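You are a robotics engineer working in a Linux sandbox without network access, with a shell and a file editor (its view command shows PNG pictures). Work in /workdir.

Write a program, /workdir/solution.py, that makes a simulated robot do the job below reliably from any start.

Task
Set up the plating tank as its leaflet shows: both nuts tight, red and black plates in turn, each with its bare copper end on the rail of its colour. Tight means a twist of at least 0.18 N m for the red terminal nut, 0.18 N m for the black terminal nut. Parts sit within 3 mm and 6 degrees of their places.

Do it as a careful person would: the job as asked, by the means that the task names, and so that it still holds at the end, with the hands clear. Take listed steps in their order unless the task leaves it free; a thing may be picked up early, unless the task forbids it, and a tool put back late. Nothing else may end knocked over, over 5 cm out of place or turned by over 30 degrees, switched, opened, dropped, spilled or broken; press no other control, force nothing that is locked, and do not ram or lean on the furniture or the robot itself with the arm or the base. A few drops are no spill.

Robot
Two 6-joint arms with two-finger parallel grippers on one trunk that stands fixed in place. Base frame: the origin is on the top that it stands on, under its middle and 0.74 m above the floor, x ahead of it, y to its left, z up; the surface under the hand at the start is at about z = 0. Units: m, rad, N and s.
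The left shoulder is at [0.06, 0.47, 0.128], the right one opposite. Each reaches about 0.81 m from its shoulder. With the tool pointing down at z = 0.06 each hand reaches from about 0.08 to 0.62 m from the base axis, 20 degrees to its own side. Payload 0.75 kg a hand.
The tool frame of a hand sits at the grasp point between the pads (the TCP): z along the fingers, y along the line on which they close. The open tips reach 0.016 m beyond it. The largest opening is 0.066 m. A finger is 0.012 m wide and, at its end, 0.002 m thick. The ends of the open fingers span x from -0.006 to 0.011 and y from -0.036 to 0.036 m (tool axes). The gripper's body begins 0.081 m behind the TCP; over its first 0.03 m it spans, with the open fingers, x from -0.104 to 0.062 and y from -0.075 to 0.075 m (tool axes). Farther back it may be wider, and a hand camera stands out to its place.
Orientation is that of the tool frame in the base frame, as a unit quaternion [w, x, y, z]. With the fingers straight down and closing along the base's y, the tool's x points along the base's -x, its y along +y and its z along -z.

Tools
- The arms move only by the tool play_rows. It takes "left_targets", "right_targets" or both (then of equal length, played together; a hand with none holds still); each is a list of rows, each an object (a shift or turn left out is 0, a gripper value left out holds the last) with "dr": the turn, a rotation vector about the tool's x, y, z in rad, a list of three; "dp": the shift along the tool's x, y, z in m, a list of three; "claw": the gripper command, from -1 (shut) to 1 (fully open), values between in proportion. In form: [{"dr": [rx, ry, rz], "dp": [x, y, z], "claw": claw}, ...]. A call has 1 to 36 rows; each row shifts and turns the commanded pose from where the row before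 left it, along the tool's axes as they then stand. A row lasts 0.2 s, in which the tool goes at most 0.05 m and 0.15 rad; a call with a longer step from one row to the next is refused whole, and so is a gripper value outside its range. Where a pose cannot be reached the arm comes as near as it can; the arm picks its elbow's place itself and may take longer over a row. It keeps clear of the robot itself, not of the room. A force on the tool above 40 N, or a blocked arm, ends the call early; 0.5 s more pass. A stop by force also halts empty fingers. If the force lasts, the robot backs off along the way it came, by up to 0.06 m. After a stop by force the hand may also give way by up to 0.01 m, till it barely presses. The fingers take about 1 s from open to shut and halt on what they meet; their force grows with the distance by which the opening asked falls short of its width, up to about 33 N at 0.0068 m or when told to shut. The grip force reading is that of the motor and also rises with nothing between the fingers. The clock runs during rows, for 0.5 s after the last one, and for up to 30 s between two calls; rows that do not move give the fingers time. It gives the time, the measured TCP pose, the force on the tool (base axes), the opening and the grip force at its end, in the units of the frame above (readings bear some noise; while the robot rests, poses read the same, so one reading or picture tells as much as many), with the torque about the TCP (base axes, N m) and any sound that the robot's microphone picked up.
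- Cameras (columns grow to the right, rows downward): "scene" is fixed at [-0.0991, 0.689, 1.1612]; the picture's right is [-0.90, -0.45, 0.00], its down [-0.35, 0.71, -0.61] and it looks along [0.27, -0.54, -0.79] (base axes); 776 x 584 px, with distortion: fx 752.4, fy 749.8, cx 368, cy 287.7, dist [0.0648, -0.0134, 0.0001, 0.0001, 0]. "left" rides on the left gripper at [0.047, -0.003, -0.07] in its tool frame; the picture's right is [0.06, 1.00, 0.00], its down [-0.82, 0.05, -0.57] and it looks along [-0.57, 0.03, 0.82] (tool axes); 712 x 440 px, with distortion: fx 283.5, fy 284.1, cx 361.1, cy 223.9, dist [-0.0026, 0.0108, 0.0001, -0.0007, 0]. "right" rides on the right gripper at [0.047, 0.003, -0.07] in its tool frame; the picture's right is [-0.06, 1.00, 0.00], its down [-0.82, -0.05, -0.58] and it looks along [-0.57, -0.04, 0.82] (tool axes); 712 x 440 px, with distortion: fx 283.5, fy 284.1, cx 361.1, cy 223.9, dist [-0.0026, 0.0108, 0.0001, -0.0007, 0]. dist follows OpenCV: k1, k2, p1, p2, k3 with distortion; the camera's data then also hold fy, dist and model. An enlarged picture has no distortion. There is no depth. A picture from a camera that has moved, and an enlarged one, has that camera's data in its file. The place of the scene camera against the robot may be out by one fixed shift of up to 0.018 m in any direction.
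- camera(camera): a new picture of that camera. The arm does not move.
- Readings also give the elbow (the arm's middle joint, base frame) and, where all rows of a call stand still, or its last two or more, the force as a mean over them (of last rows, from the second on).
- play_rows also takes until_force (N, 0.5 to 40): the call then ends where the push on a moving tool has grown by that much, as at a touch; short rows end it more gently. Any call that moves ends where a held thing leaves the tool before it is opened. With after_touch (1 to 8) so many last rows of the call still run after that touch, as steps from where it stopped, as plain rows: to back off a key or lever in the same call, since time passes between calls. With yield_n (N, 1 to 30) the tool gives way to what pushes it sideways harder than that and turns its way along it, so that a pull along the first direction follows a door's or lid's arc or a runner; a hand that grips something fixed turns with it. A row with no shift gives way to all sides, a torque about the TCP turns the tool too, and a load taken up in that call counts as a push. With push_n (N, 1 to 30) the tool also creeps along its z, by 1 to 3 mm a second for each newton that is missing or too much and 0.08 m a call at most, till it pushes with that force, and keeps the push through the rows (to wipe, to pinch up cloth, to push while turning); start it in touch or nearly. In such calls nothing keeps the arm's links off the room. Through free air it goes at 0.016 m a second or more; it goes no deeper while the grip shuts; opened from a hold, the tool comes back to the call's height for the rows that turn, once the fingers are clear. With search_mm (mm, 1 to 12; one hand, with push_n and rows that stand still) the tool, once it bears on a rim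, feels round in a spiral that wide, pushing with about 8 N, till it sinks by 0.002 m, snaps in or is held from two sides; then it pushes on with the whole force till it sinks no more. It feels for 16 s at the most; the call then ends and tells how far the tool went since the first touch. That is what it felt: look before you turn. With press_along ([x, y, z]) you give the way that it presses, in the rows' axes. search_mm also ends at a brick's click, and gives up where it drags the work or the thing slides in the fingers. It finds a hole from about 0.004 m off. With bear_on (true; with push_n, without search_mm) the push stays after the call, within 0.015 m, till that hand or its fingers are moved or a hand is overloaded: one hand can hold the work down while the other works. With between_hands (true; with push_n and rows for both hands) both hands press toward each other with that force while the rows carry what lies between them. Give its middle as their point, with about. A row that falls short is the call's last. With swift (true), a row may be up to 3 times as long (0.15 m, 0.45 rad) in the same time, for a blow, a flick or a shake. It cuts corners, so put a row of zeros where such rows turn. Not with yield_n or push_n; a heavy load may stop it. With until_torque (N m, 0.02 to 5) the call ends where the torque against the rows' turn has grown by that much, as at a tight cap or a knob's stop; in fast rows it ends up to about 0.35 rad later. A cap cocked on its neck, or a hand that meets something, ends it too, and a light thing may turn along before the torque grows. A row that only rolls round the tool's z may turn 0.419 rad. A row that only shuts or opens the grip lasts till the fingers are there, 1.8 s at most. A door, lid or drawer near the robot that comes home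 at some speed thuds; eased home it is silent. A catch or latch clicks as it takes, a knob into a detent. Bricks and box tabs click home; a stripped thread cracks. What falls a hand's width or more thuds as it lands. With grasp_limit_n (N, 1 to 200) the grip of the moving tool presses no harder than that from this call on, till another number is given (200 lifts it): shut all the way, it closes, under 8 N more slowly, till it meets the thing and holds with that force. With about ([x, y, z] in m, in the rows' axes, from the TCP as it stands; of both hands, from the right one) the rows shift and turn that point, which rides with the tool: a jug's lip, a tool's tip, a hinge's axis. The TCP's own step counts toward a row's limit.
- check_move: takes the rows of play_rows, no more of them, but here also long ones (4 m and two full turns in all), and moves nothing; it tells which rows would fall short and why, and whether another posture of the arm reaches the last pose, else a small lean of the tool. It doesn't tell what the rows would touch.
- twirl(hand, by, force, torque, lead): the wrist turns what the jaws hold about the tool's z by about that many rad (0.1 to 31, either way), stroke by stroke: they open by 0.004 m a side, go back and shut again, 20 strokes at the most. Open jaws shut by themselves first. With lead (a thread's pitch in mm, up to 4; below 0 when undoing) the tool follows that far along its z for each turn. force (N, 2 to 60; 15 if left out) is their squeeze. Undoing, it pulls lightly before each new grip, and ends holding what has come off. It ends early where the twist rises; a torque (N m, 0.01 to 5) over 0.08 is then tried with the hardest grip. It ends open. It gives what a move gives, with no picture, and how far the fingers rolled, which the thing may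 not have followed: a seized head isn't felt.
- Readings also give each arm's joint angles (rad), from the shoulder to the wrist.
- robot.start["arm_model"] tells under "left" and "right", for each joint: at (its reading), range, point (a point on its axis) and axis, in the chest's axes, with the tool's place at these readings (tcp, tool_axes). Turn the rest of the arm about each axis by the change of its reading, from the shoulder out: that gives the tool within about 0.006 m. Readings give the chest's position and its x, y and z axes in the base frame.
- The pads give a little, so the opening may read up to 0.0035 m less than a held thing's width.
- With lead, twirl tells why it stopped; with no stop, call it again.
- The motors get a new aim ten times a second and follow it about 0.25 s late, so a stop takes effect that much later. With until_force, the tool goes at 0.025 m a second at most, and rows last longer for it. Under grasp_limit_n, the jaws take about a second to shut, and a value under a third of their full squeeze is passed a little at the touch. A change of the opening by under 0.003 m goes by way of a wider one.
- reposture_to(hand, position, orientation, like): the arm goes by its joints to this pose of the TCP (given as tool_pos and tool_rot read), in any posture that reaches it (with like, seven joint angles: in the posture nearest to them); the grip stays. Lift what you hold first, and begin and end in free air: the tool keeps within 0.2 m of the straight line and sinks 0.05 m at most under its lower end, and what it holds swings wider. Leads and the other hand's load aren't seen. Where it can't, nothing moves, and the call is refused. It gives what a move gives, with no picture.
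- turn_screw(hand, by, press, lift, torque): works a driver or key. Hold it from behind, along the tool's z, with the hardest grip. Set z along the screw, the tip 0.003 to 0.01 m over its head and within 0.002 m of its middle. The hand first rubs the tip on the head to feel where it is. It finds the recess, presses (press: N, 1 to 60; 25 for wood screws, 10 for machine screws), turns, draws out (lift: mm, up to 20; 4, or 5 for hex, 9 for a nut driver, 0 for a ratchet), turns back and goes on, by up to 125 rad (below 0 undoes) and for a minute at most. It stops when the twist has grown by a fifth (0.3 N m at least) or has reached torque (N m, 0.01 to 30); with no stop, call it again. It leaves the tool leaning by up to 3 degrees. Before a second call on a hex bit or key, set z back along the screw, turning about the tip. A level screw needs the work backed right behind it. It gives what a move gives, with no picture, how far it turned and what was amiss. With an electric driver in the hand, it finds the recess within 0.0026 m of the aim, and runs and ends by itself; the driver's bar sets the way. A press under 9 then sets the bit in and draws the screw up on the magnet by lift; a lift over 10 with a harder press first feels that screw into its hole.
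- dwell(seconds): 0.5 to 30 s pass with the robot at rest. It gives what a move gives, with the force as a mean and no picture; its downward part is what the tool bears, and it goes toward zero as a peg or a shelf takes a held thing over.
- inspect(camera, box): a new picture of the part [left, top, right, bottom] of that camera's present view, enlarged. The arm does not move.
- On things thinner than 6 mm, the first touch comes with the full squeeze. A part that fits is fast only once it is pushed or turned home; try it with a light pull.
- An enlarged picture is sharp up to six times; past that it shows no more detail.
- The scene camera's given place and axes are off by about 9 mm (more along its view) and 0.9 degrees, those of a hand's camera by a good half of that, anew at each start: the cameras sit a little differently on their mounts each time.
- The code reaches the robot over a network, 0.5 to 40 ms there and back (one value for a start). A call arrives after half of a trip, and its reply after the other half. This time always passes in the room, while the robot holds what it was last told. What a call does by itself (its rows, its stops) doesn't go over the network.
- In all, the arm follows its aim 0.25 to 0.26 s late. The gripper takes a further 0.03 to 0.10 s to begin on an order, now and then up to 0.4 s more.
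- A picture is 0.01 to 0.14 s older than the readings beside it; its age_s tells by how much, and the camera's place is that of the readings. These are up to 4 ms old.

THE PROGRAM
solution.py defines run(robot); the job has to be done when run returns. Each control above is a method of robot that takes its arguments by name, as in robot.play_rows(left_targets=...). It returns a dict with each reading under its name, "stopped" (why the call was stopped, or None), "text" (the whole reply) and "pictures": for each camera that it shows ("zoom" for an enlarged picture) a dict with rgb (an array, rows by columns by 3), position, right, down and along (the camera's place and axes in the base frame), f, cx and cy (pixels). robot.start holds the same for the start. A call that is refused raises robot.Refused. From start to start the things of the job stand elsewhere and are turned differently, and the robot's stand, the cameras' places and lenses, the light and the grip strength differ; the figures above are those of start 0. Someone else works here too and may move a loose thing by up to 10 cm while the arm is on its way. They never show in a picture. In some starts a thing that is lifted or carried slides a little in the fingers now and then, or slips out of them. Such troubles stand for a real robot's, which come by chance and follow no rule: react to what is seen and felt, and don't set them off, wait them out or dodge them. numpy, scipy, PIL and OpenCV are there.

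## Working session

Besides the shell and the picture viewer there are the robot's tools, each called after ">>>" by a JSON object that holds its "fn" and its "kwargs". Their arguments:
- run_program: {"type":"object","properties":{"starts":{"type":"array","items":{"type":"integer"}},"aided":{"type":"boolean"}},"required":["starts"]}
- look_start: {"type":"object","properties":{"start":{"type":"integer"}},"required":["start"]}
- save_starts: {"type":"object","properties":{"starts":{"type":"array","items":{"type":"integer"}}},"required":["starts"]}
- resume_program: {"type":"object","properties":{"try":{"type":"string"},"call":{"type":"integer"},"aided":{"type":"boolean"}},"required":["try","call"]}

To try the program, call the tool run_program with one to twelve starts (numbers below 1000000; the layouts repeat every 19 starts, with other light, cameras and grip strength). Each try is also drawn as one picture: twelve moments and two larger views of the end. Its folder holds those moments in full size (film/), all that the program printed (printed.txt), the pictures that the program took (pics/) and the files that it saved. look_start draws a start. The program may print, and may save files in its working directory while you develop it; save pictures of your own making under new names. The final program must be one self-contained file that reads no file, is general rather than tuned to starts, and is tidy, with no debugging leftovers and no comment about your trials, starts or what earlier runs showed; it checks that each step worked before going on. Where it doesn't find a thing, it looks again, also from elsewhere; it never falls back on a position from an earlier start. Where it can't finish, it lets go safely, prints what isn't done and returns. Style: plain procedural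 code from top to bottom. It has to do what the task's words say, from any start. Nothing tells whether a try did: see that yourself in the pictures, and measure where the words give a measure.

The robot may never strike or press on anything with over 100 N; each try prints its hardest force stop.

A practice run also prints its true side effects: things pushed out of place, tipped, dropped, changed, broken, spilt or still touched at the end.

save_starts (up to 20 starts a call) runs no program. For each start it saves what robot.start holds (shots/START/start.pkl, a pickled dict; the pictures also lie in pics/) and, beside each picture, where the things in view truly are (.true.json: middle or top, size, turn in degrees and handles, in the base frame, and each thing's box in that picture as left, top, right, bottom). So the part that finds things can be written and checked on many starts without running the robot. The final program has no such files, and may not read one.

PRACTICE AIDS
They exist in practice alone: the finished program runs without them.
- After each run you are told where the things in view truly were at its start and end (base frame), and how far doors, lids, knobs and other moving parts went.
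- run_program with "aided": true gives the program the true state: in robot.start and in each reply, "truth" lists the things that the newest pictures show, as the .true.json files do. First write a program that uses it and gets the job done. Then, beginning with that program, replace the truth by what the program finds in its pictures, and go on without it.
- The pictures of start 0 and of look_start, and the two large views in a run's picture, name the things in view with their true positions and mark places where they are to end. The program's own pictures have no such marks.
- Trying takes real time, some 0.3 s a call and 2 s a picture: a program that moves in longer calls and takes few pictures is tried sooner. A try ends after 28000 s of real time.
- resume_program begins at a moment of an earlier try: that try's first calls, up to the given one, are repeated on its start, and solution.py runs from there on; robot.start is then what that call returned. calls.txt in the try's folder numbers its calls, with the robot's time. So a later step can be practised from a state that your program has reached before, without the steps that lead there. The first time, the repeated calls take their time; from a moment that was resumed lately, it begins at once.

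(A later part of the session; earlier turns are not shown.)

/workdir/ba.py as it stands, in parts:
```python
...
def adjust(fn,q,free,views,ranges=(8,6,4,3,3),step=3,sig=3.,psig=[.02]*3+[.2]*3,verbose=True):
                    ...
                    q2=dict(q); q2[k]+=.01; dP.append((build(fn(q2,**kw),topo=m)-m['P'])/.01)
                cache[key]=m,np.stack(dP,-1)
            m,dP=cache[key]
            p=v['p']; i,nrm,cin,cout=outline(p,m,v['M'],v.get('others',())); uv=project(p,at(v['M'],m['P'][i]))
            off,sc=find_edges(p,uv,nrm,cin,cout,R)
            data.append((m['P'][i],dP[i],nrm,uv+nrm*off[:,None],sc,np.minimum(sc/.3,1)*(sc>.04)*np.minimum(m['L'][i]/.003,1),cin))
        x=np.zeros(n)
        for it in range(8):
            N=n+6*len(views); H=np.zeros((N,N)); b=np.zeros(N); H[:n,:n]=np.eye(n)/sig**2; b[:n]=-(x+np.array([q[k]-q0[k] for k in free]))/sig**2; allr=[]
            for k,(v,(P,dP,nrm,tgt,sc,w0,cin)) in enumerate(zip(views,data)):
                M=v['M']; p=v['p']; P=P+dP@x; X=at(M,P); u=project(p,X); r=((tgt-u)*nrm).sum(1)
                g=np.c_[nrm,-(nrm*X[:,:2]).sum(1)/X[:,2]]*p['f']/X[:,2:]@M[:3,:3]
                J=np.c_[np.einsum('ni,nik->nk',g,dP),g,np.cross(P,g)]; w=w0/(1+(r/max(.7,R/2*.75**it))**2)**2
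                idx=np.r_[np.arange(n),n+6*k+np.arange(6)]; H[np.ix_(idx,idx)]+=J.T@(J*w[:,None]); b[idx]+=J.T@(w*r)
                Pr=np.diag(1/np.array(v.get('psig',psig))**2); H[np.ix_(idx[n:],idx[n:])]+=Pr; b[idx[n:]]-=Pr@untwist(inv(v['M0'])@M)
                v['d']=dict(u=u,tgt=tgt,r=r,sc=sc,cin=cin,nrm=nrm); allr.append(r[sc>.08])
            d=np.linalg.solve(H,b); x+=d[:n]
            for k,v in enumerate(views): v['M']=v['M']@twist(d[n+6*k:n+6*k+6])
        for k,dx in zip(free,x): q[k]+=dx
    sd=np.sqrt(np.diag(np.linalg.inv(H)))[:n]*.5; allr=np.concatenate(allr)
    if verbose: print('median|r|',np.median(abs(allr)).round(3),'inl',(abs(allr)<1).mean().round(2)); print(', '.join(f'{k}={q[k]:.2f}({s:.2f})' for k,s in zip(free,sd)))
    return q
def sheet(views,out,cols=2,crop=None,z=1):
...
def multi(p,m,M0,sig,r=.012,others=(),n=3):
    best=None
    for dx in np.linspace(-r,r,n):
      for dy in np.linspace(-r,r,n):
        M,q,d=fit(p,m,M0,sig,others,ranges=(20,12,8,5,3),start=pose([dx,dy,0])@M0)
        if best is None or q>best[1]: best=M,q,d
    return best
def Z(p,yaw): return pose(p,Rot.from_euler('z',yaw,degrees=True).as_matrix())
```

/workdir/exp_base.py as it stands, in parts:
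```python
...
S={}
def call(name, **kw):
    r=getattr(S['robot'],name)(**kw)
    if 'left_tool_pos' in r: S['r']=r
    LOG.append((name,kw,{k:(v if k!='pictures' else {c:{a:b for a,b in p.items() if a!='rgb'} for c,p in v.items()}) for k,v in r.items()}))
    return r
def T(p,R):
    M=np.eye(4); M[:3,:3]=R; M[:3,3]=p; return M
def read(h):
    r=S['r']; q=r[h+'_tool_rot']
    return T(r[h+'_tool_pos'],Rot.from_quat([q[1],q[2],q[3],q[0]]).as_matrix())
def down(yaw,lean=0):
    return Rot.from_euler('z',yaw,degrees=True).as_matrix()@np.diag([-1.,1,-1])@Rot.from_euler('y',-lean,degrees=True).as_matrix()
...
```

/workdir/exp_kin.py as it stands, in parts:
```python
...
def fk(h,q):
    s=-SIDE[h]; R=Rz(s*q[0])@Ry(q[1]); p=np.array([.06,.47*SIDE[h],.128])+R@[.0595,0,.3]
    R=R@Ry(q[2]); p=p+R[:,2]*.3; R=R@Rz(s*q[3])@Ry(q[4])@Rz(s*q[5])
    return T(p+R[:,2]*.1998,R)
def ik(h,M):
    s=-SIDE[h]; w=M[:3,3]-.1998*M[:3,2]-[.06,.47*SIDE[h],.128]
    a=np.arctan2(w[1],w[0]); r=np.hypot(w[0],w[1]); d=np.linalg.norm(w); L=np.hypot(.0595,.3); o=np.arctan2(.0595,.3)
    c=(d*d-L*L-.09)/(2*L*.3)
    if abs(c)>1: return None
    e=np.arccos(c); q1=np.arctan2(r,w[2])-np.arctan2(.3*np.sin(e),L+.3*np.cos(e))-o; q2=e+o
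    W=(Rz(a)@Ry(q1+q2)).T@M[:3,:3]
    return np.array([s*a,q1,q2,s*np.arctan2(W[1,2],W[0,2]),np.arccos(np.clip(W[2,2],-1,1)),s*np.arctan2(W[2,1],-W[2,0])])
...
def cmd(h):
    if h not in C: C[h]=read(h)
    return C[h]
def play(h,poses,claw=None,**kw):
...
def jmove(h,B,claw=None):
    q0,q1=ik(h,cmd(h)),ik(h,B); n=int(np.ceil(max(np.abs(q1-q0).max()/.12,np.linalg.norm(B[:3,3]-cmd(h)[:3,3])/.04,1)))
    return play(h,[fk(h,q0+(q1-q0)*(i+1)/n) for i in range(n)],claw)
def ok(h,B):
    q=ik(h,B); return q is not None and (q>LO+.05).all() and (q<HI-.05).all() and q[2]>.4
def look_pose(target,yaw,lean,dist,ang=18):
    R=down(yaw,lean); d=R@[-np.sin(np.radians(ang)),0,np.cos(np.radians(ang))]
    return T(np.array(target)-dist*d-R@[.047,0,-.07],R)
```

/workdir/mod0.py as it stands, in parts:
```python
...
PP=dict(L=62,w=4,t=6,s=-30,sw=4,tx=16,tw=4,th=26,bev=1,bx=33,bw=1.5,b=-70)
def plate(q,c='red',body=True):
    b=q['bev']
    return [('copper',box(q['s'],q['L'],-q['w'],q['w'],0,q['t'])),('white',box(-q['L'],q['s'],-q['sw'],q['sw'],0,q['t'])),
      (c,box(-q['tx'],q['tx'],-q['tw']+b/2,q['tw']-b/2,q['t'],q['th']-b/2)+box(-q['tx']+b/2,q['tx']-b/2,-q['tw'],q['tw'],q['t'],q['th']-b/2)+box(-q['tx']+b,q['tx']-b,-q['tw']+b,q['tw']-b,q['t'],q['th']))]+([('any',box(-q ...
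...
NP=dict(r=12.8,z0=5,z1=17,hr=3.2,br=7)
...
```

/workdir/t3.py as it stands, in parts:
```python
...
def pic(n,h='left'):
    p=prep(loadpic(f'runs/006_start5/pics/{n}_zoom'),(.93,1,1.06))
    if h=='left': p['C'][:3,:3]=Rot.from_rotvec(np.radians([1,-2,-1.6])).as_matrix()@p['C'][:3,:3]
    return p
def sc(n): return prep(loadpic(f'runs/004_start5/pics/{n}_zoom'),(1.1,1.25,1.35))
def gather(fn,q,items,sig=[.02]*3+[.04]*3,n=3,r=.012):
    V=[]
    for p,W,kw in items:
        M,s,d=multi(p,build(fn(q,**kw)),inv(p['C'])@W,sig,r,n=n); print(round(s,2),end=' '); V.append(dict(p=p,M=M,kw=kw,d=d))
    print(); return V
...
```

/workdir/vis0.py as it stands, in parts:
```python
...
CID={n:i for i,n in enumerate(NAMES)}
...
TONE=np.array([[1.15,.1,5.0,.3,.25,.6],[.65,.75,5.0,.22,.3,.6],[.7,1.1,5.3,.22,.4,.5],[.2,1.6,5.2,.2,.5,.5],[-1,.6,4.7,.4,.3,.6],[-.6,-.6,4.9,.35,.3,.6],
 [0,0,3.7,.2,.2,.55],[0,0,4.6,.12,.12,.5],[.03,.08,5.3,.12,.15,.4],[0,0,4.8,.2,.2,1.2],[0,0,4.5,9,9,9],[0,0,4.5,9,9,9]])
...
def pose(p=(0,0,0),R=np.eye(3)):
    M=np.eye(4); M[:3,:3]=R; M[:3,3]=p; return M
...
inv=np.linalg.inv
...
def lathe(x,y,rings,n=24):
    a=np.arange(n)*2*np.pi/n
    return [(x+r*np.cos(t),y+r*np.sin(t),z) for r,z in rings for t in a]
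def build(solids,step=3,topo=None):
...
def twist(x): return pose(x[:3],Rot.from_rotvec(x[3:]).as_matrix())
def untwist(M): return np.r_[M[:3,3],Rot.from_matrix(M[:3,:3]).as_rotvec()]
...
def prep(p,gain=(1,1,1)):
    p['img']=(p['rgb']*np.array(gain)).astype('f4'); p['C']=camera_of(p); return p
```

View /workdir/v/a.png

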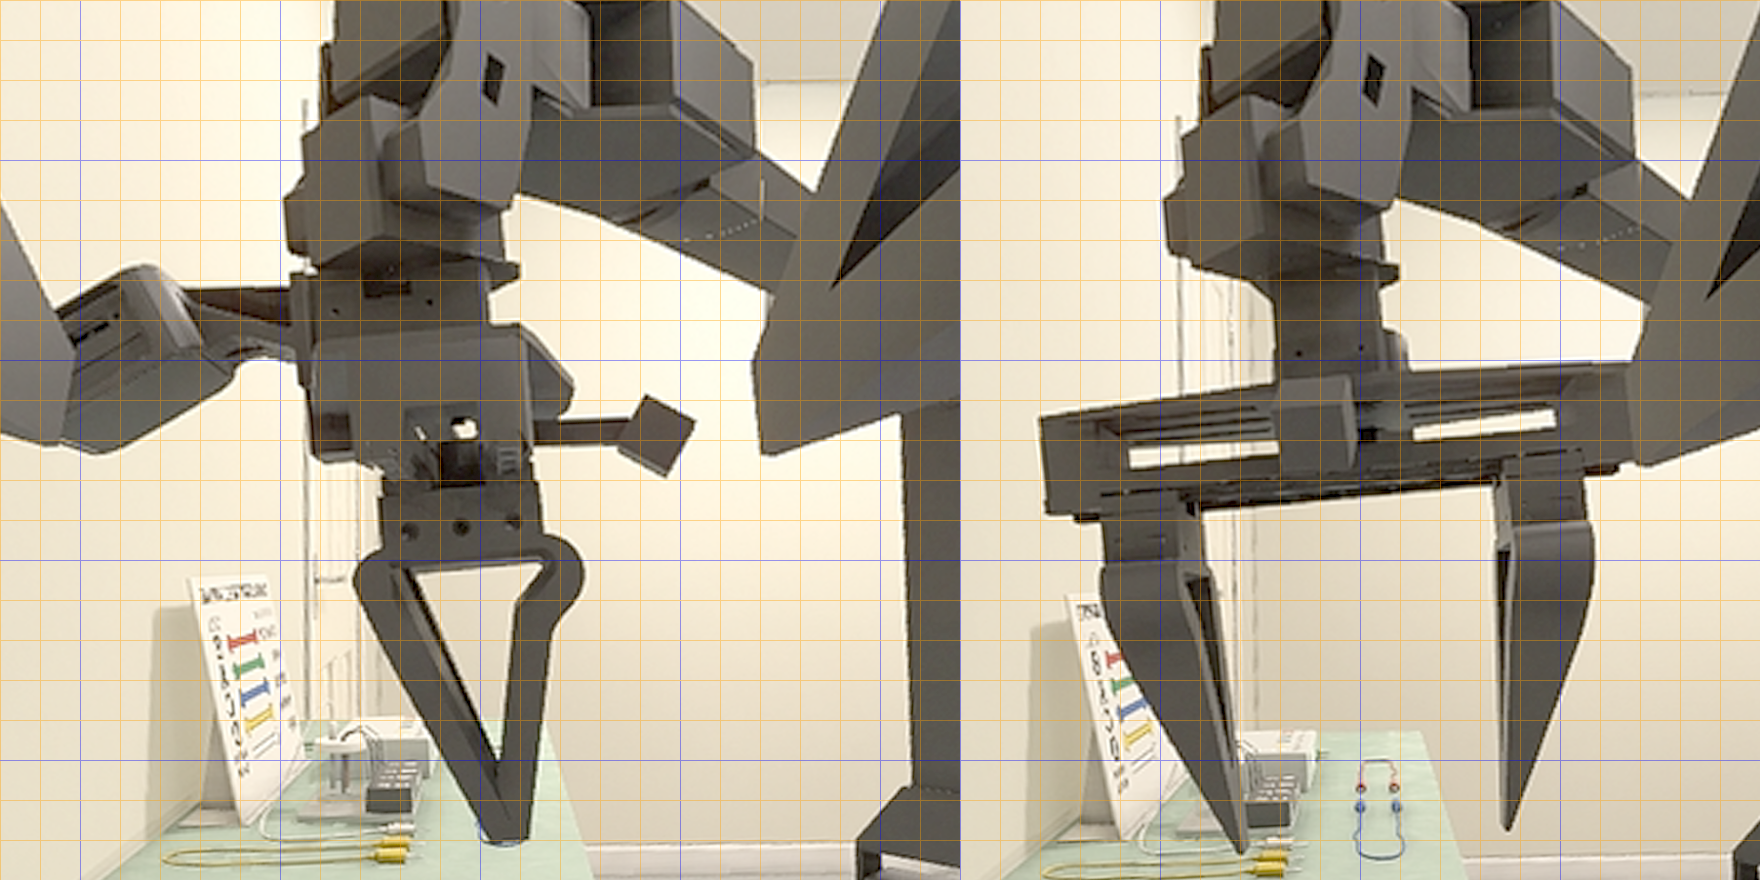

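View /workdir/v/b.png

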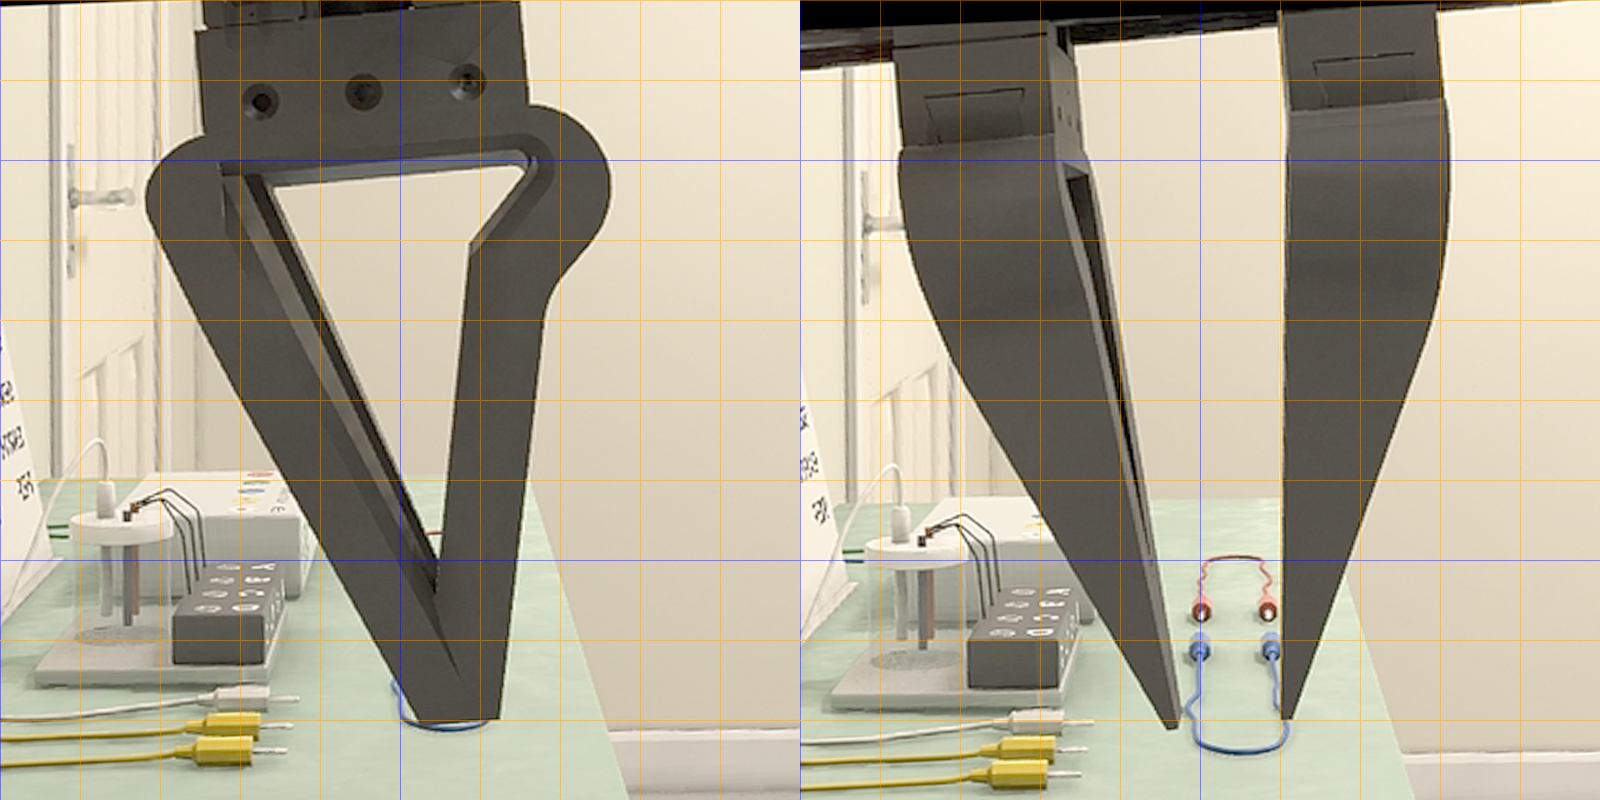

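View /workdir/v/c.png

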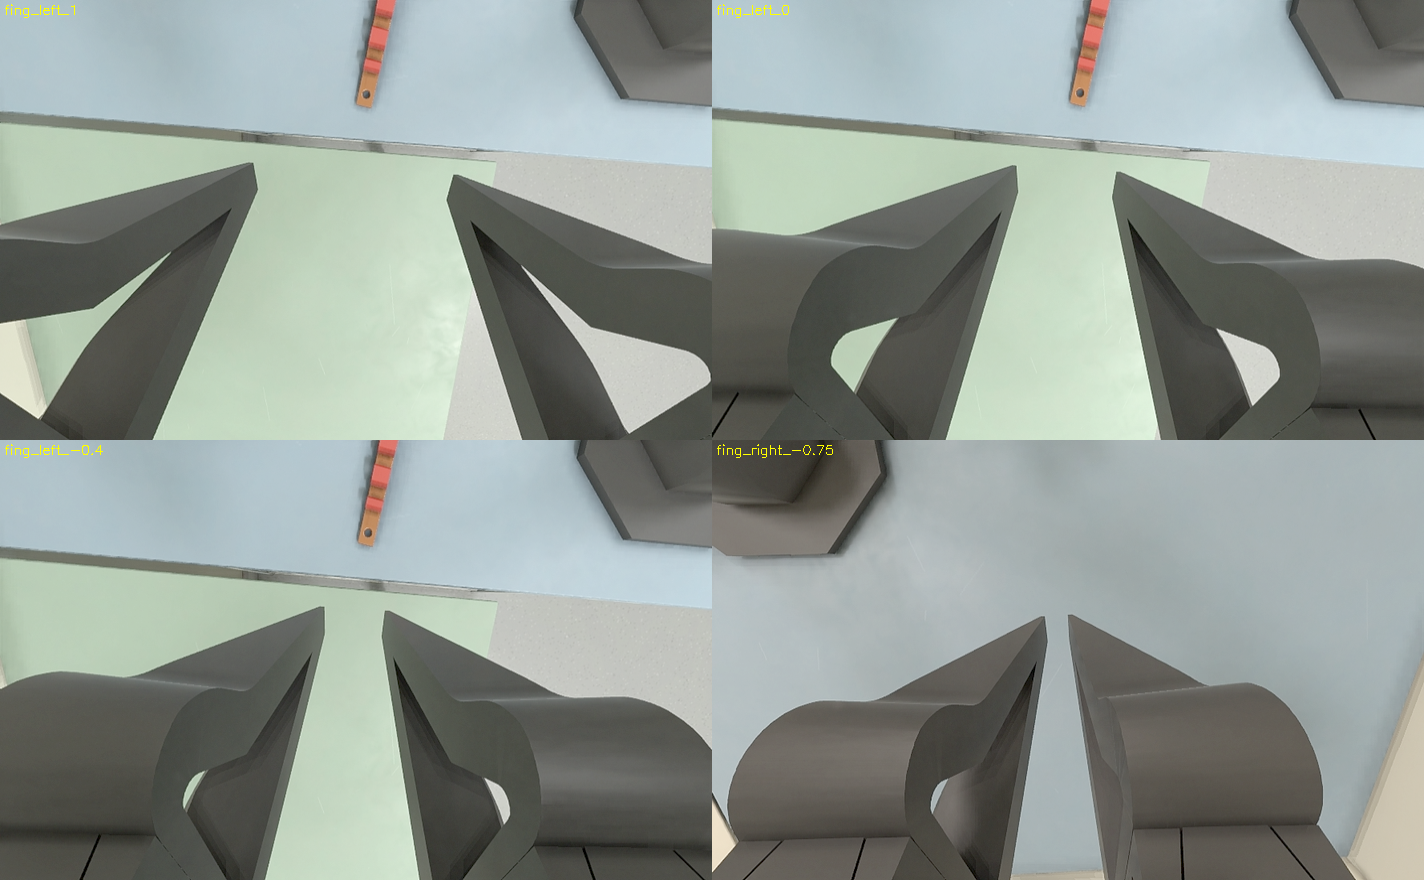

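```bash
cd /workdir; python3 - <<'EOF'
s=open('ba.py').read()
s=s.replace("N=n+6*len(views);","G=[v.get('g',k) for k,v in enumerate(views)]; ug=sorted(set(G),key=G.index); G=[ug.index(g) for g in G]; N=n+6*len(ug);")
s=s.replace("idx=np.r_[np.arange(n),n+6*k+np.arange(6)]","idx=np.r_[np.arange(n),n+6*G[k]+np.arange(6)]")
s=s.replace("Pr=np.diag(1/np.array(v.get('psig',psig))**2);","Pr=np.diag(1/np.array(v.get('psig',psig))**2)/G.count(G[k]);")
s=s.replace("twist(d[n+6*k:n+6*k+6])","twist(d[n+6*G[k]:n+6*G[k]+6])")
s+='''
def undist(p):
    if 'dist' in p:
        K=np.array([[p['f'],0,p['cx']],[0,p['fy'],p['cy']],[0,0,1]]); K2=K.copy(); K2[1,1]=p['f']
        p=dict(p); p['rgb']=cv2.undistort(p['rgb'],K,np.array(p['dist']),None,K2); del p['dist']
    return p
def tool(r,h):
    q=r[h+'_tool_rot']; return pose(r[h+'_tool_pos'],Rot.from_quat([q[1],q[2],q[3],q[0]]).as_matrix())
'''
open('ba.py','w').write(s)
EOF
cat >> mod0.py <<'EOF'
FP=dict(x0=-5,x1=5,z=16,zb=16,t=1.5,y0=0,xa=14.5,xb=-23,ia=3.5,ib=3.5,oa=17,xi=14.5)
def fingers(q,w=66):
    s=[]
    for g in (1,-1):
        pts=[(q['x0'],q['y0'],q['zb']),(q['x1'],q['y0'],q['z']),(q['x0'],q['y0']+q['t'],q['zb']),(q['x1'],q['y0']+q['t'],q['z']),(q['xa'],q['ia'],-30),(q['xa'],q['oa'],-30),(q['xb'],q['ib'],-30),(q['xb'],q['oa'],-30)]
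        s.append(('black',[(x,g*(y+w/2),z) for x,y,z in pts]))
        s.append(('mask',[(x,g*(y+w/2),z) for x,z in [(14,-28),(22,-36),(25,-46),(22,-55),(-20,-28.5),(-32,-50),(-25,-75),(15,-75)] for y in (3,24)]))
    return s
EOF
cat > t5.py <<'EOF'
from ba import *
from mod0 import *
import vis0
vis0.TONE[CID['black']]=[0,0,3.9,.3,.3,.7]
V=[]
for s in range(19):
    r=pickle.load(open(f'shots/{s}/start.pkl','rb'))
    for h in ('left','right'):
        p=prep(undist(r['pictures'][h])); M0=inv(p['C'])@tool(r,h); w=r[h+'_gripper_width']*1000
        if s<3: print(inv(M0)[:3,3]*1000,Rot.from_matrix(inv(M0)[:3,:3]).as_rotvec(degrees=True))
        M,q,d=multi(p,build(fingers(FP,w),2),M0,[.004]*3+[.015]*3,.003); V.append(dict(p=p,M=M,M0=M0,kw=dict(w=w),g=(s,h),q=q))
for h in ('left','right'):
    first=None
    for c in (1,.5,0,-.4,-.75):
        p,r=pickle.load(open(f'runs/007_start11/fing_{h}_{c}.pkl','rb')); p=prep(p); M0=inv(p['C'])@tool(r,h); w=r[h+'_gripper_width']*1000
        if first is None: first=multi(p,build(fingers(FP,w),2),M0,[.004]*3+[.015]*3,.003)[0],M0
        V.append(dict(p=p,M=first[0].copy(),M0=first[1],kw=dict(w=w),g=h))
q=adjust(fingers,FP,['x0','x1','z','zb','t','y0','xa','xb','ia','ib','oa'],V,ranges=(14,10,8,6,4,3,3),step=2,psig=[.003]*3+[.008]*3)
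E=np.array([untwist(inv(v['M'])@v['M0']) for v in V]); E2=np.array([np.r_[inv(v['M'])[:3,3]-inv(v['M0'])[:3,3]] for v in V])*1000
print(E2.mean(0),E2.std(0),np.degrees(E[:,3:]).mean(0),np.degrees(E[:,3:]).std(0)); print(np.c_[E2,np.degrees(E[:,3:])][[22,38,23,43,0,1,2,3]])
sheet([V[i] for i in (0,5,40,46)],'v/a.png')
EOF
export OMP_NUM_THREADS=1 OPENBLAS_NUM_THREADS=1; time python3 t5.py
```

```text
[ 47.1363  -2.0171 -70.2854] [-27.9663 -26.4892  83.6249]
[ 46.8667   2.7927 -70.0947] [-26.8405 -28.6032  90.1693]
[ 46.8701  -2.152  -70.0918] [-27.9559 -26.4402  83.5515]
[ 46.3231   1.945  -69.8862] [-26.7058 -28.5211  90.1512]
[ 47.8612  -2.5089 -69.9912] [-28.0946 -26.5072  83.6559]
[ 46.7684   3.5693 -69.9174] [-26.8031 -28.4798  90.2313]
median|r| 0.076 inl 0.96
x0=-1.89(0.23), x1=8.11(0.23), z=17.54(0.25), zb=17.60(0.25), t=1.75(0.08), y0=0.03(0.03), xa=17.54(0.24), xb=-19.09(0.26), ia=3.50(1.50), ib=4.77(0.05), oa=22.52(0.19)
[ 0.0467  0.2375 -0.3545] [2.9629 2.9432 3.9555] [-0.0962 -0.0434 -0.0719] [0.2133 0.2433 0.3229]
[[ 0.4534  1.9282 -0.39   -0.2278 -0.4745 -0.0953]
 [ 0.998   1.085  -0.3555 -0.0874 -0.3605 -0.2243]
 [ 3.6212  4.289  -2.3518 -0.0097 -0.1729 -0.1317]
 [ 2.794   4.4256 -2.7624 -0.3032 -0.1794 -0.3127]
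 [-1.3854 -0.4863 -5.5929 -0.5664 -0.1168 -0.044 ]
 [-4.18   -1.054   7.4001  0.0443  0.1435 -0.5749]
 [ 2.7345  0.6749 -1.4227 -0.0618  0.0591 -0.0659]
 [ 0.6273 -4.7582 -0.3817  0.1901 -0.1912  0.2842]]
real	0m13.494s
user	0m12.933s
sys	0m0.508s
```

View /workdir/v/a.png

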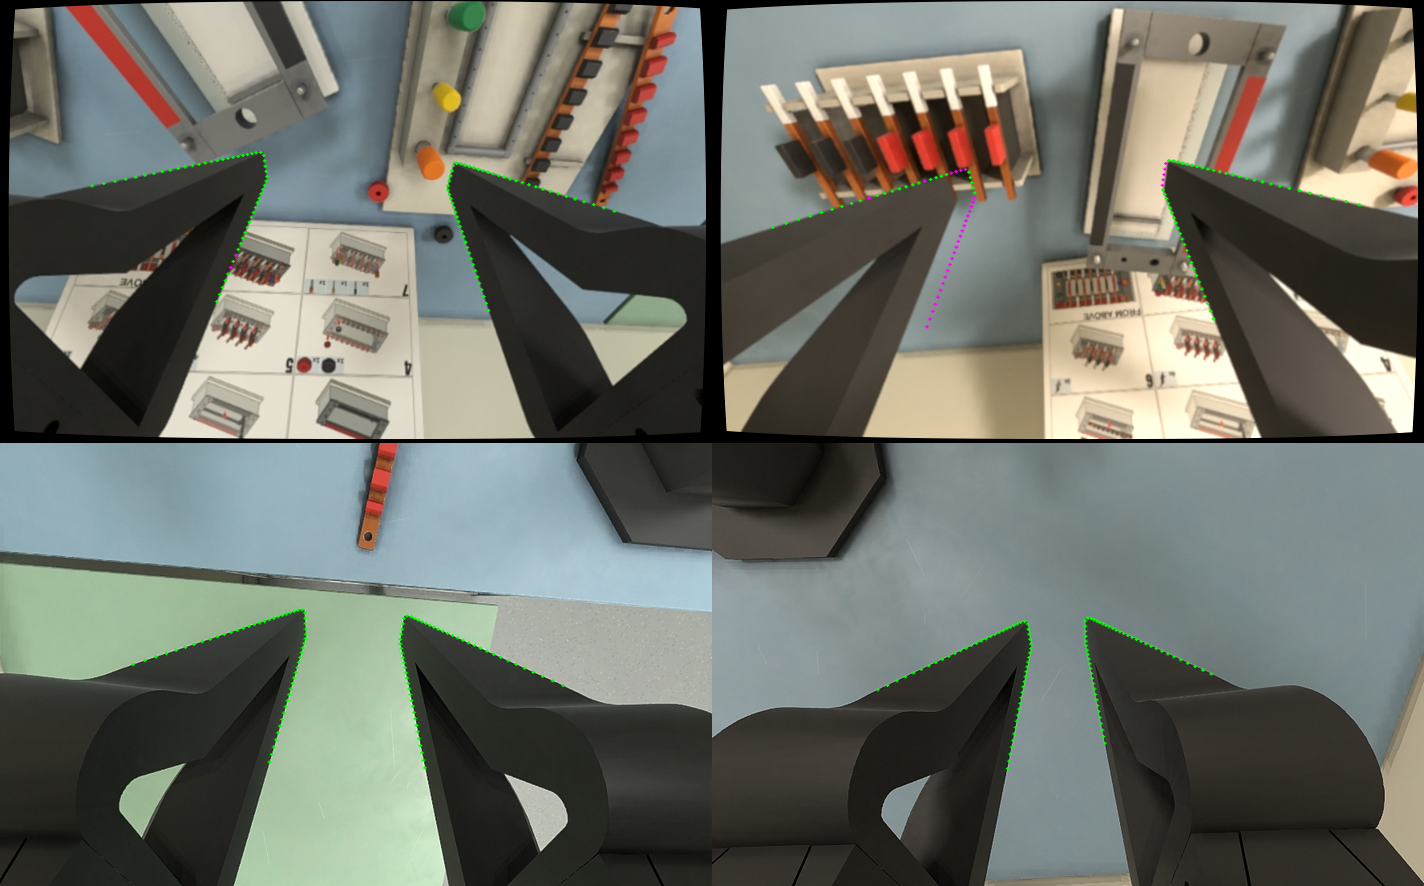

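```bash
cd /workdir; cat >> mod0.py <<'EOF'
def plate2(q,c='red'):
    s=plate(q,c,False); b=q['b']
    return s+[('black',[(x*g,y,z) for g in (1,-1) for y in (-q['bw'],q['bw']) for x,z in ((q['bx'],0),(q['bx'],b+q['cz']),(q['bx']-q['cx'],b))])]
def rack(q):
    return [(c,[(x,y+32*(3-k),z) for x,y,z in pts]) for k in range(7) for c,pts in plate(q,'red' if k<4 else 'black',False)]
def nut2(q,c='red'):
    return [(c,lathe(0,0,[(q['r']-q['b0'],q['z0']),(q['r'],q['z0']+q['b0']),(q['r'],q['z1']-q['b1']),(q['r']-q['b1'],q['z1'])])),(c,lathe(0,0,[(q['br'],0),(q['br'],q['z0'])])),
       ('any',lathe(0,0,[(q['hr'],q['z1']-.05),(q['hr'],q['z1']+.05)],16)),('any',lathe(0,0,[(q['hb'],-.05),(q['hb'],.05)],16))]
def probe(q,c='yellow'):
    return [(c,lathe(0,0,[(q['r'],q['c']),(q['r'],90-q['bz']),(q['r']-q['bev'],90)])),('steel',lathe(0,0,[(q['tr'],q['z0']),(q['s'],q['tz']),(q['s'],q['c'])],16))]
EOF
cat > t6.py <<'EOF'
from t3 import *
import vis0
def pk(t): 
    p,r=pickle.load(open(f'runs/007_start11/{t}.pkl','rb')); return prep(p,(1,1,1.05)),r
PP.update(cx=3,cz=5,bx=38,bw=1.5,b=-70,t=7)
W=Z([.318,-.111,.084],-11)
V=gather(rack,PP,[(pic(n,'r'),W,{}) for n in (191,195,198,201,205,208)]+[(sc('011'),W,{})],n=5,r=.014)
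q=adjust(rack,PP,['w','t','s','sw','tx','tw','th','bev'],V,step=2); V1=V
its=[]
for t in ('side_plate','side_plate2'):
    p,r=pk(t); its.append((p,tool(r,'right')@pose([0,0,.018],np.diag([-1.,1,-1])),{}))
V=gather(plate2,q,its,n=7,r=.03,sig=[.02]*3+[.1]*3)
q=adjust(plate2,q,['bx','bw','b','cx','cz','t','th'],V,ranges=(10,8,6,4,3),step=2); V2=V
NP.update(z0=7,b0=.7,b1=.7,hb=3.2)
W=pose([.462,.283,.013],Rot.from_euler('y',90,degrees=True).as_matrix())@pose([0,0,-.0085])
its=[(pk(f'nut{i}')[0],W,{}) for i in range(4)]+[(pic(178),Z([.407,.104,0],0),{}),(pic(178),Z([.409,.192,0],0),dict(c='black'))]
V=gather(nut2,NP,its,n=9,r=.02,sig=[.01]*3+[.1]*3)
adjust(nut2,NP,['z0','z1','b0','b1','br','hr','hb'],V,step=2); V3=V
Q=dict(r=7.4,c=60,bz=2,bev=1,tr=1.5,z0=0,tz=3,s=3)
p,r=pk('side_probe2'); V=gather(probe,Q,[(p,tool(r,'left')@pose([0,0,.08],np.diag([-1.,1,-1])),{})],n=9,r=.025,sig=[.02]*3+[.1]*3)
adjust(probe,Q,['r','c','bz','bev','tr','tz','s'],V,step=2)
sheet([V2[0],V2[1],V3[0],V3[1],V3[4],V[0]],'v/a.png',3,(600,560),2)
EOF
export OMP_NUM_THREADS=1 OPENBLAS_NUM_THREADS=1; time python3 t6.py
```

```text
0.73 0.72 0.8 0.75 0.83 0.85 0.82 
median|r| 0.212 inl 0.87
w=3.85(0.01), t=7.11(0.04), s=-30.50(0.02), sw=3.86(0.01), tx=15.80(0.02), tw=3.95(0.01), th=27.45(0.05), bev=1.86(0.08)
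0.76 0.78 
median|r| 0.116 inl 0.91
bx=38.01(0.08), bw=1.09(0.07), b=-68.98(0.15), cx=3.91(0.21), cz=5.89(0.31), t=7.18(0.06), th=27.48(0.13)
0.87 0.89 0.72 0.68 1.0 0.94 
median|r| 0.146 inl 0.88
z0=6.02(0.07), z1=16.82(0.08), b0=0.84(0.12), b1=1.15(0.10), br=6.80(0.03), hr=3.37(0.06), hb=3.17(0.09)
0.91 
median|r| 0.054 inl 0.95
r=7.45(0.05), c=60.15(0.11), bz=2.28(0.38), bev=1.51(0.30), tr=1.65(0.42), tz=2.09(0.58), s=2.95(0.03)
real	0m32.776s
user	0m32.171s
sys	0m0.116s
```

View /workdir/v/a.png

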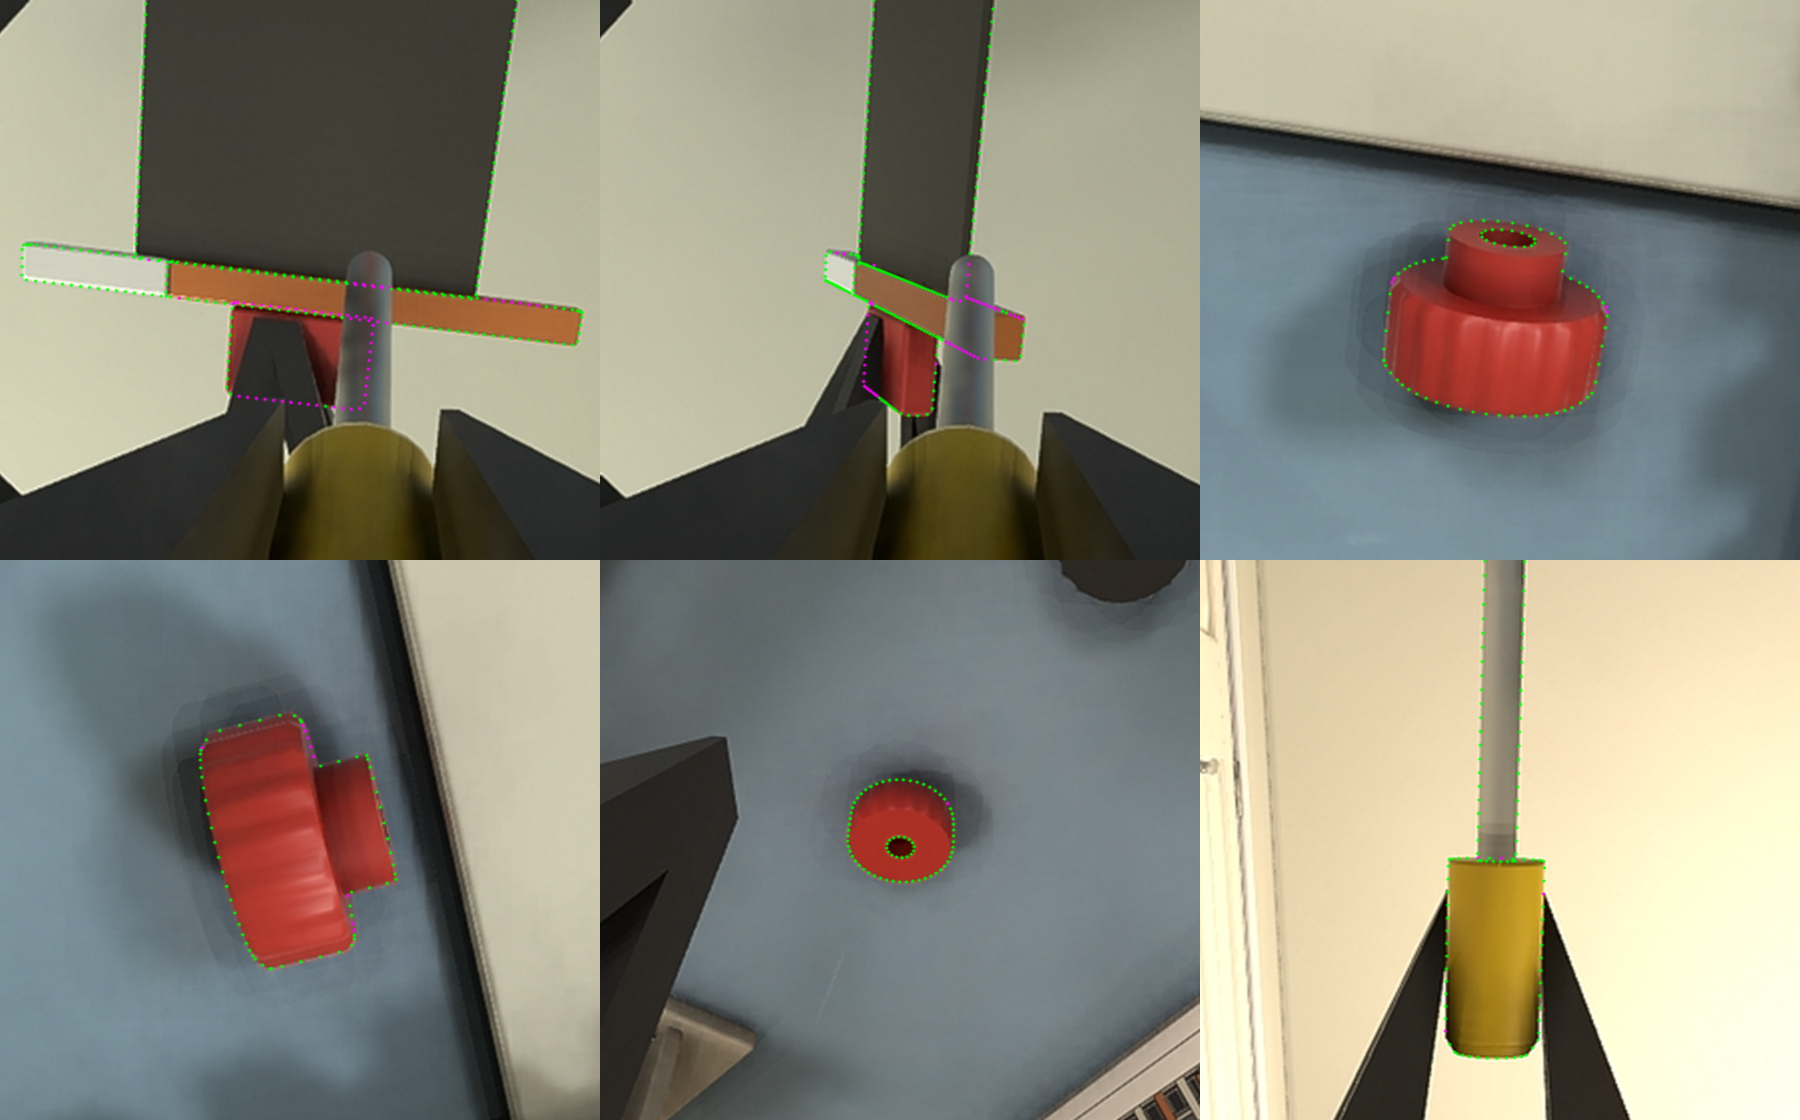

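```bash
cd /workdir; cat > e4.py <<'EOF'
DATA=[]
def snap(h,tag,box=[60,0,652,366]):
    r=call('inspect',camera=h,box=box); z=r['pictures']['zoom']
    DATA.append((h,tag,z,{k:v for k,v in S['r'].items() if k!='pictures'},cmd(h).copy()))
def go(h,B,claw=None):
    assert ok(h,B),(h,B); jmove(h,B,claw); play(h,[B]*2)
def main(robot):
    go('right',T([.25,-.4,.25],down(0)))
    for h,s in (('left',1),('right',-1)):
        go(h,T([.23,.1*s,.25],down(0)))
        for y,yaw,lean,d in [(.08,0,0,.17),(.08,-45,0,.2),(.08,-90,0,.17),(0,-90,15,.2),(-.08,-90,30,.2),(-.05,-60,25,.18),(0,90,-25,.18),(.08,90,0,.2),(.08,45,0,.16),(.08,0,-25,.2),(.08,0,20,.2),(.1,-170,0,.16),(.03,-130,0,.18)]:
            B=look_pose([.244-.14*y*s,y*s,.1],yaw*s,lean,d)
            if not ok(h,B): print('skip',h,y,yaw); continue
            go(h,B); snap(h,'A')
        B=T([.24,.06*s,.18],down(0)); go(h,B); q=ik(h,B)
        for a in (-1.6,-.8,0,.8,1.6):
            go(h,fk(h,q+[0,0,0,0,0,a])); snap(h,'C')
        go(h,B)
        if h=='left':
          for j in range(6):
            for sg in (1,-1):
                play(h,[fk(h,q+np.eye(6)[j]*sg*.06)]*2+[B]*3); snap(h,f'B{j}{sg}')
        go(h,T([.25,.35*s,.25],down(0)))
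    pickle.dump(DATA,open('data.pkl','wb'))
EOF
cat exp_base.py exp_kin.py e4.py > solution.py
```

```text
(no output)
```

>>> {"fn": "run_program", "kwargs": {"starts": [11,30], "aided": true}}

```text
start 11: the program ran to its end; ended at 167 s after 150 calls; force stops 0; side effects: none; picture: runs/008_start11/film.png
truly, at the start (base frame, m): plating tank middle [0.244, 0.0, 0.054], turned -82.0 degrees; air sparger middle [0.265, 0.27, 0.069], turned -1.0 degrees; red bus rail middle [0.317, 0.484, 0.011], turned 81.0 degrees; black bus rail middle [0.431, 0.335, 0.017], turned 0.0 degrees; anode plate middle [0.272, -0.184, 0.062], turned -100.0 degrees; cathode plate middle [0.25, -0.31, 0.062], turned -100.0 degrees; anode plate middle [0.267, -0.216, 0.062], turned -100.0 degrees; cathode plate middle [0.245, -0.342, 0.062], turned -100.0 degrees; anode plate middle [0.261, -0.247, 0.062], turned -100.0 degrees; cathode plate middle [0.239, -0.373, 0.062], turned -100.0 degrees; anode plate middle [0.256, -0.279, 0.062], turned -100.0 degrees; immersion heater middle [0.339, 0.196, 0.053], turned -91.0 degrees; stem thermometer middle [0.285, 0.197, 0.053], turned -91.0 degrees; reference probe middle [0.235, 0.198, 0.053], turned -91.0 degrees; red terminal nut middle [0.462, 0.283, 0.013], turned 89.0 degrees; black terminal nut middle [0.391, -0.141, 0.009], turned -124.0 degrees
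truly, at the end (base frame, m): plating tank middle [0.244, 0.0, 0.054], turned -82.0 degrees; air sparger middle [0.265, 0.27, 0.069], turned -1.0 degrees; red bus rail middle [0.317, 0.484, 0.011], turned 81.0 degrees; black bus rail middle [0.431, 0.335, 0.017], turned 0.0 degrees; anode plate middle [0.272, -0.184, 0.062], turned -100.0 degrees; cathode plate middle [0.25, -0.31, 0.062], turned -100.0 degrees; anode plate middle [0.267, -0.216, 0.062], turned -100.0 degrees; cathode plate middle [0.245, -0.342, 0.062], turned -100.0 degrees; anode plate middle [0.261, -0.247, 0.062], turned -100.0 degrees; cathode plate middle [0.239, -0.373, 0.062], turned -100.0 degrees; anode plate middle [0.256, -0.279, 0.062], turned -100.0 degrees; immersion heater middle [0.339, 0.196, 0.053], turned -91.0 degrees; stem thermometer middle [0.285, 0.197, 0.053], turned -91.0 degrees; reference probe middle [0.235, 0.198, 0.053], turned -91.0 degrees; red terminal nut middle [0.462, 0.283, 0.013], turned 89.0 degrees; black terminal nut middle [0.391, -0.141, 0.009], turned -124.0 degrees

start 30: the program ran to its end; ended at 166 s after 150 calls; force stops 0; side effects: none; picture: runs/008_start30/film.png
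truly, at the start (base frame, m): plating tank middle [0.244, 0.0, 0.054], turned -82.0 degrees; air sparger middle [0.265, 0.27, 0.069], turned -1.0 degrees; red bus rail middle [0.317, 0.484, 0.011], turned 81.0 degrees; black bus rail middle [0.431, 0.335, 0.017], turned 0.0 degrees; anode plate middle [0.272, -0.184, 0.062], turned -100.0 degrees; cathode plate middle [0.25, -0.31, 0.062], turned -100.0 degrees; anode plate middle [0.267, -0.216, 0.062], turned -100.0 degrees; cathode plate middle [0.245, -0.342, 0.062], turned -100.0 degrees; anode plate middle [0.261, -0.247, 0.062], turned -100.0 degrees; cathode plate middle [0.239, -0.373, 0.062], turned -100.0 degrees; anode plate middle [0.256, -0.279, 0.062], turned -100.0 degrees; immersion heater middle [0.339, 0.196, 0.053], turned -91.0 degrees; stem thermometer middle [0.285, 0.197, 0.053], turned -91.0 degrees; reference probe middle [0.235, 0.198, 0.053], turned -91.0 degrees; red terminal nut middle [0.462, 0.283, 0.013], turned 89.0 degrees; black terminal nut middle [0.391, -0.141, 0.009], turned -124.0 degrees
truly, at the end (base frame, m): plating tank middle [0.244, 0.0, 0.054], turned -82.0 degrees; air sparger middle [0.265, 0.27, 0.069], turned -1.0 degrees; red bus rail middle [0.317, 0.484, 0.011], turned 81.0 degrees; black bus rail middle [0.431, 0.335, 0.017], turned 0.0 degrees; anode plate middle [0.272, -0.184, 0.062], turned -100.0 degrees; cathode plate middle [0.25, -0.31, 0.062], turned -100.0 degrees; anode plate middle [0.267, -0.216, 0.062], turned -100.0 degrees; cathode plate middle [0.245, -0.342, 0.062], turned -100.0 degrees; anode plate middle [0.261, -0.247, 0.062], turned -100.0 degrees; cathode plate middle [0.239, -0.373, 0.062], turned -100.0 degrees; anode plate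 middle [0.256, -0.279, 0.062], turned -100.0 degrees; immersion heater middle [0.339, 0.196, 0.053], turned -91.0 degrees; stem thermometer middle [0.285, 0.197, 0.053], turned -91.0 degrees; reference probe middle [0.235, 0.198, 0.053], turned -91.0 degrees; red terminal nut middle [0.462, 0.283, 0.013], turned 89.0 degrees; black terminal nut middle [0.391, -0.141, 0.009], turned -124.0 degrees
```

```bash
cd /workdir; ls -la --time-style=full-iso runs/00[89]*/{solution.py,data.pkl,film.png}
```

```text
-rw-r--r-- 1 agent agent 45655135 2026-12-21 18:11:19.233000022 +0000 runs/008_start11/data.pkl
-rw-r--r-- 1 agent agent  1228769 1970-01-01 00:00:00.000000000 +0000 runs/008_start11/film.png
-rw-r--r-- 1 agent agent     4841 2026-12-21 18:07:43.112963007 +0000 runs/008_start11/solution.py
-rw-r--r-- 1 agent agent 45655121 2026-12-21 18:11:16.028999946 +0000 runs/008_start30/data.pkl
-rw-r--r-- 1 agent agent  1264974 1970-01-01 00:00:00.000000000 +0000 runs/008_start30/film.png
-rw-r--r-- 1 agent agent     4841 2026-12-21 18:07:42.535238869 +0000 runs/008_start30/solution.py
```

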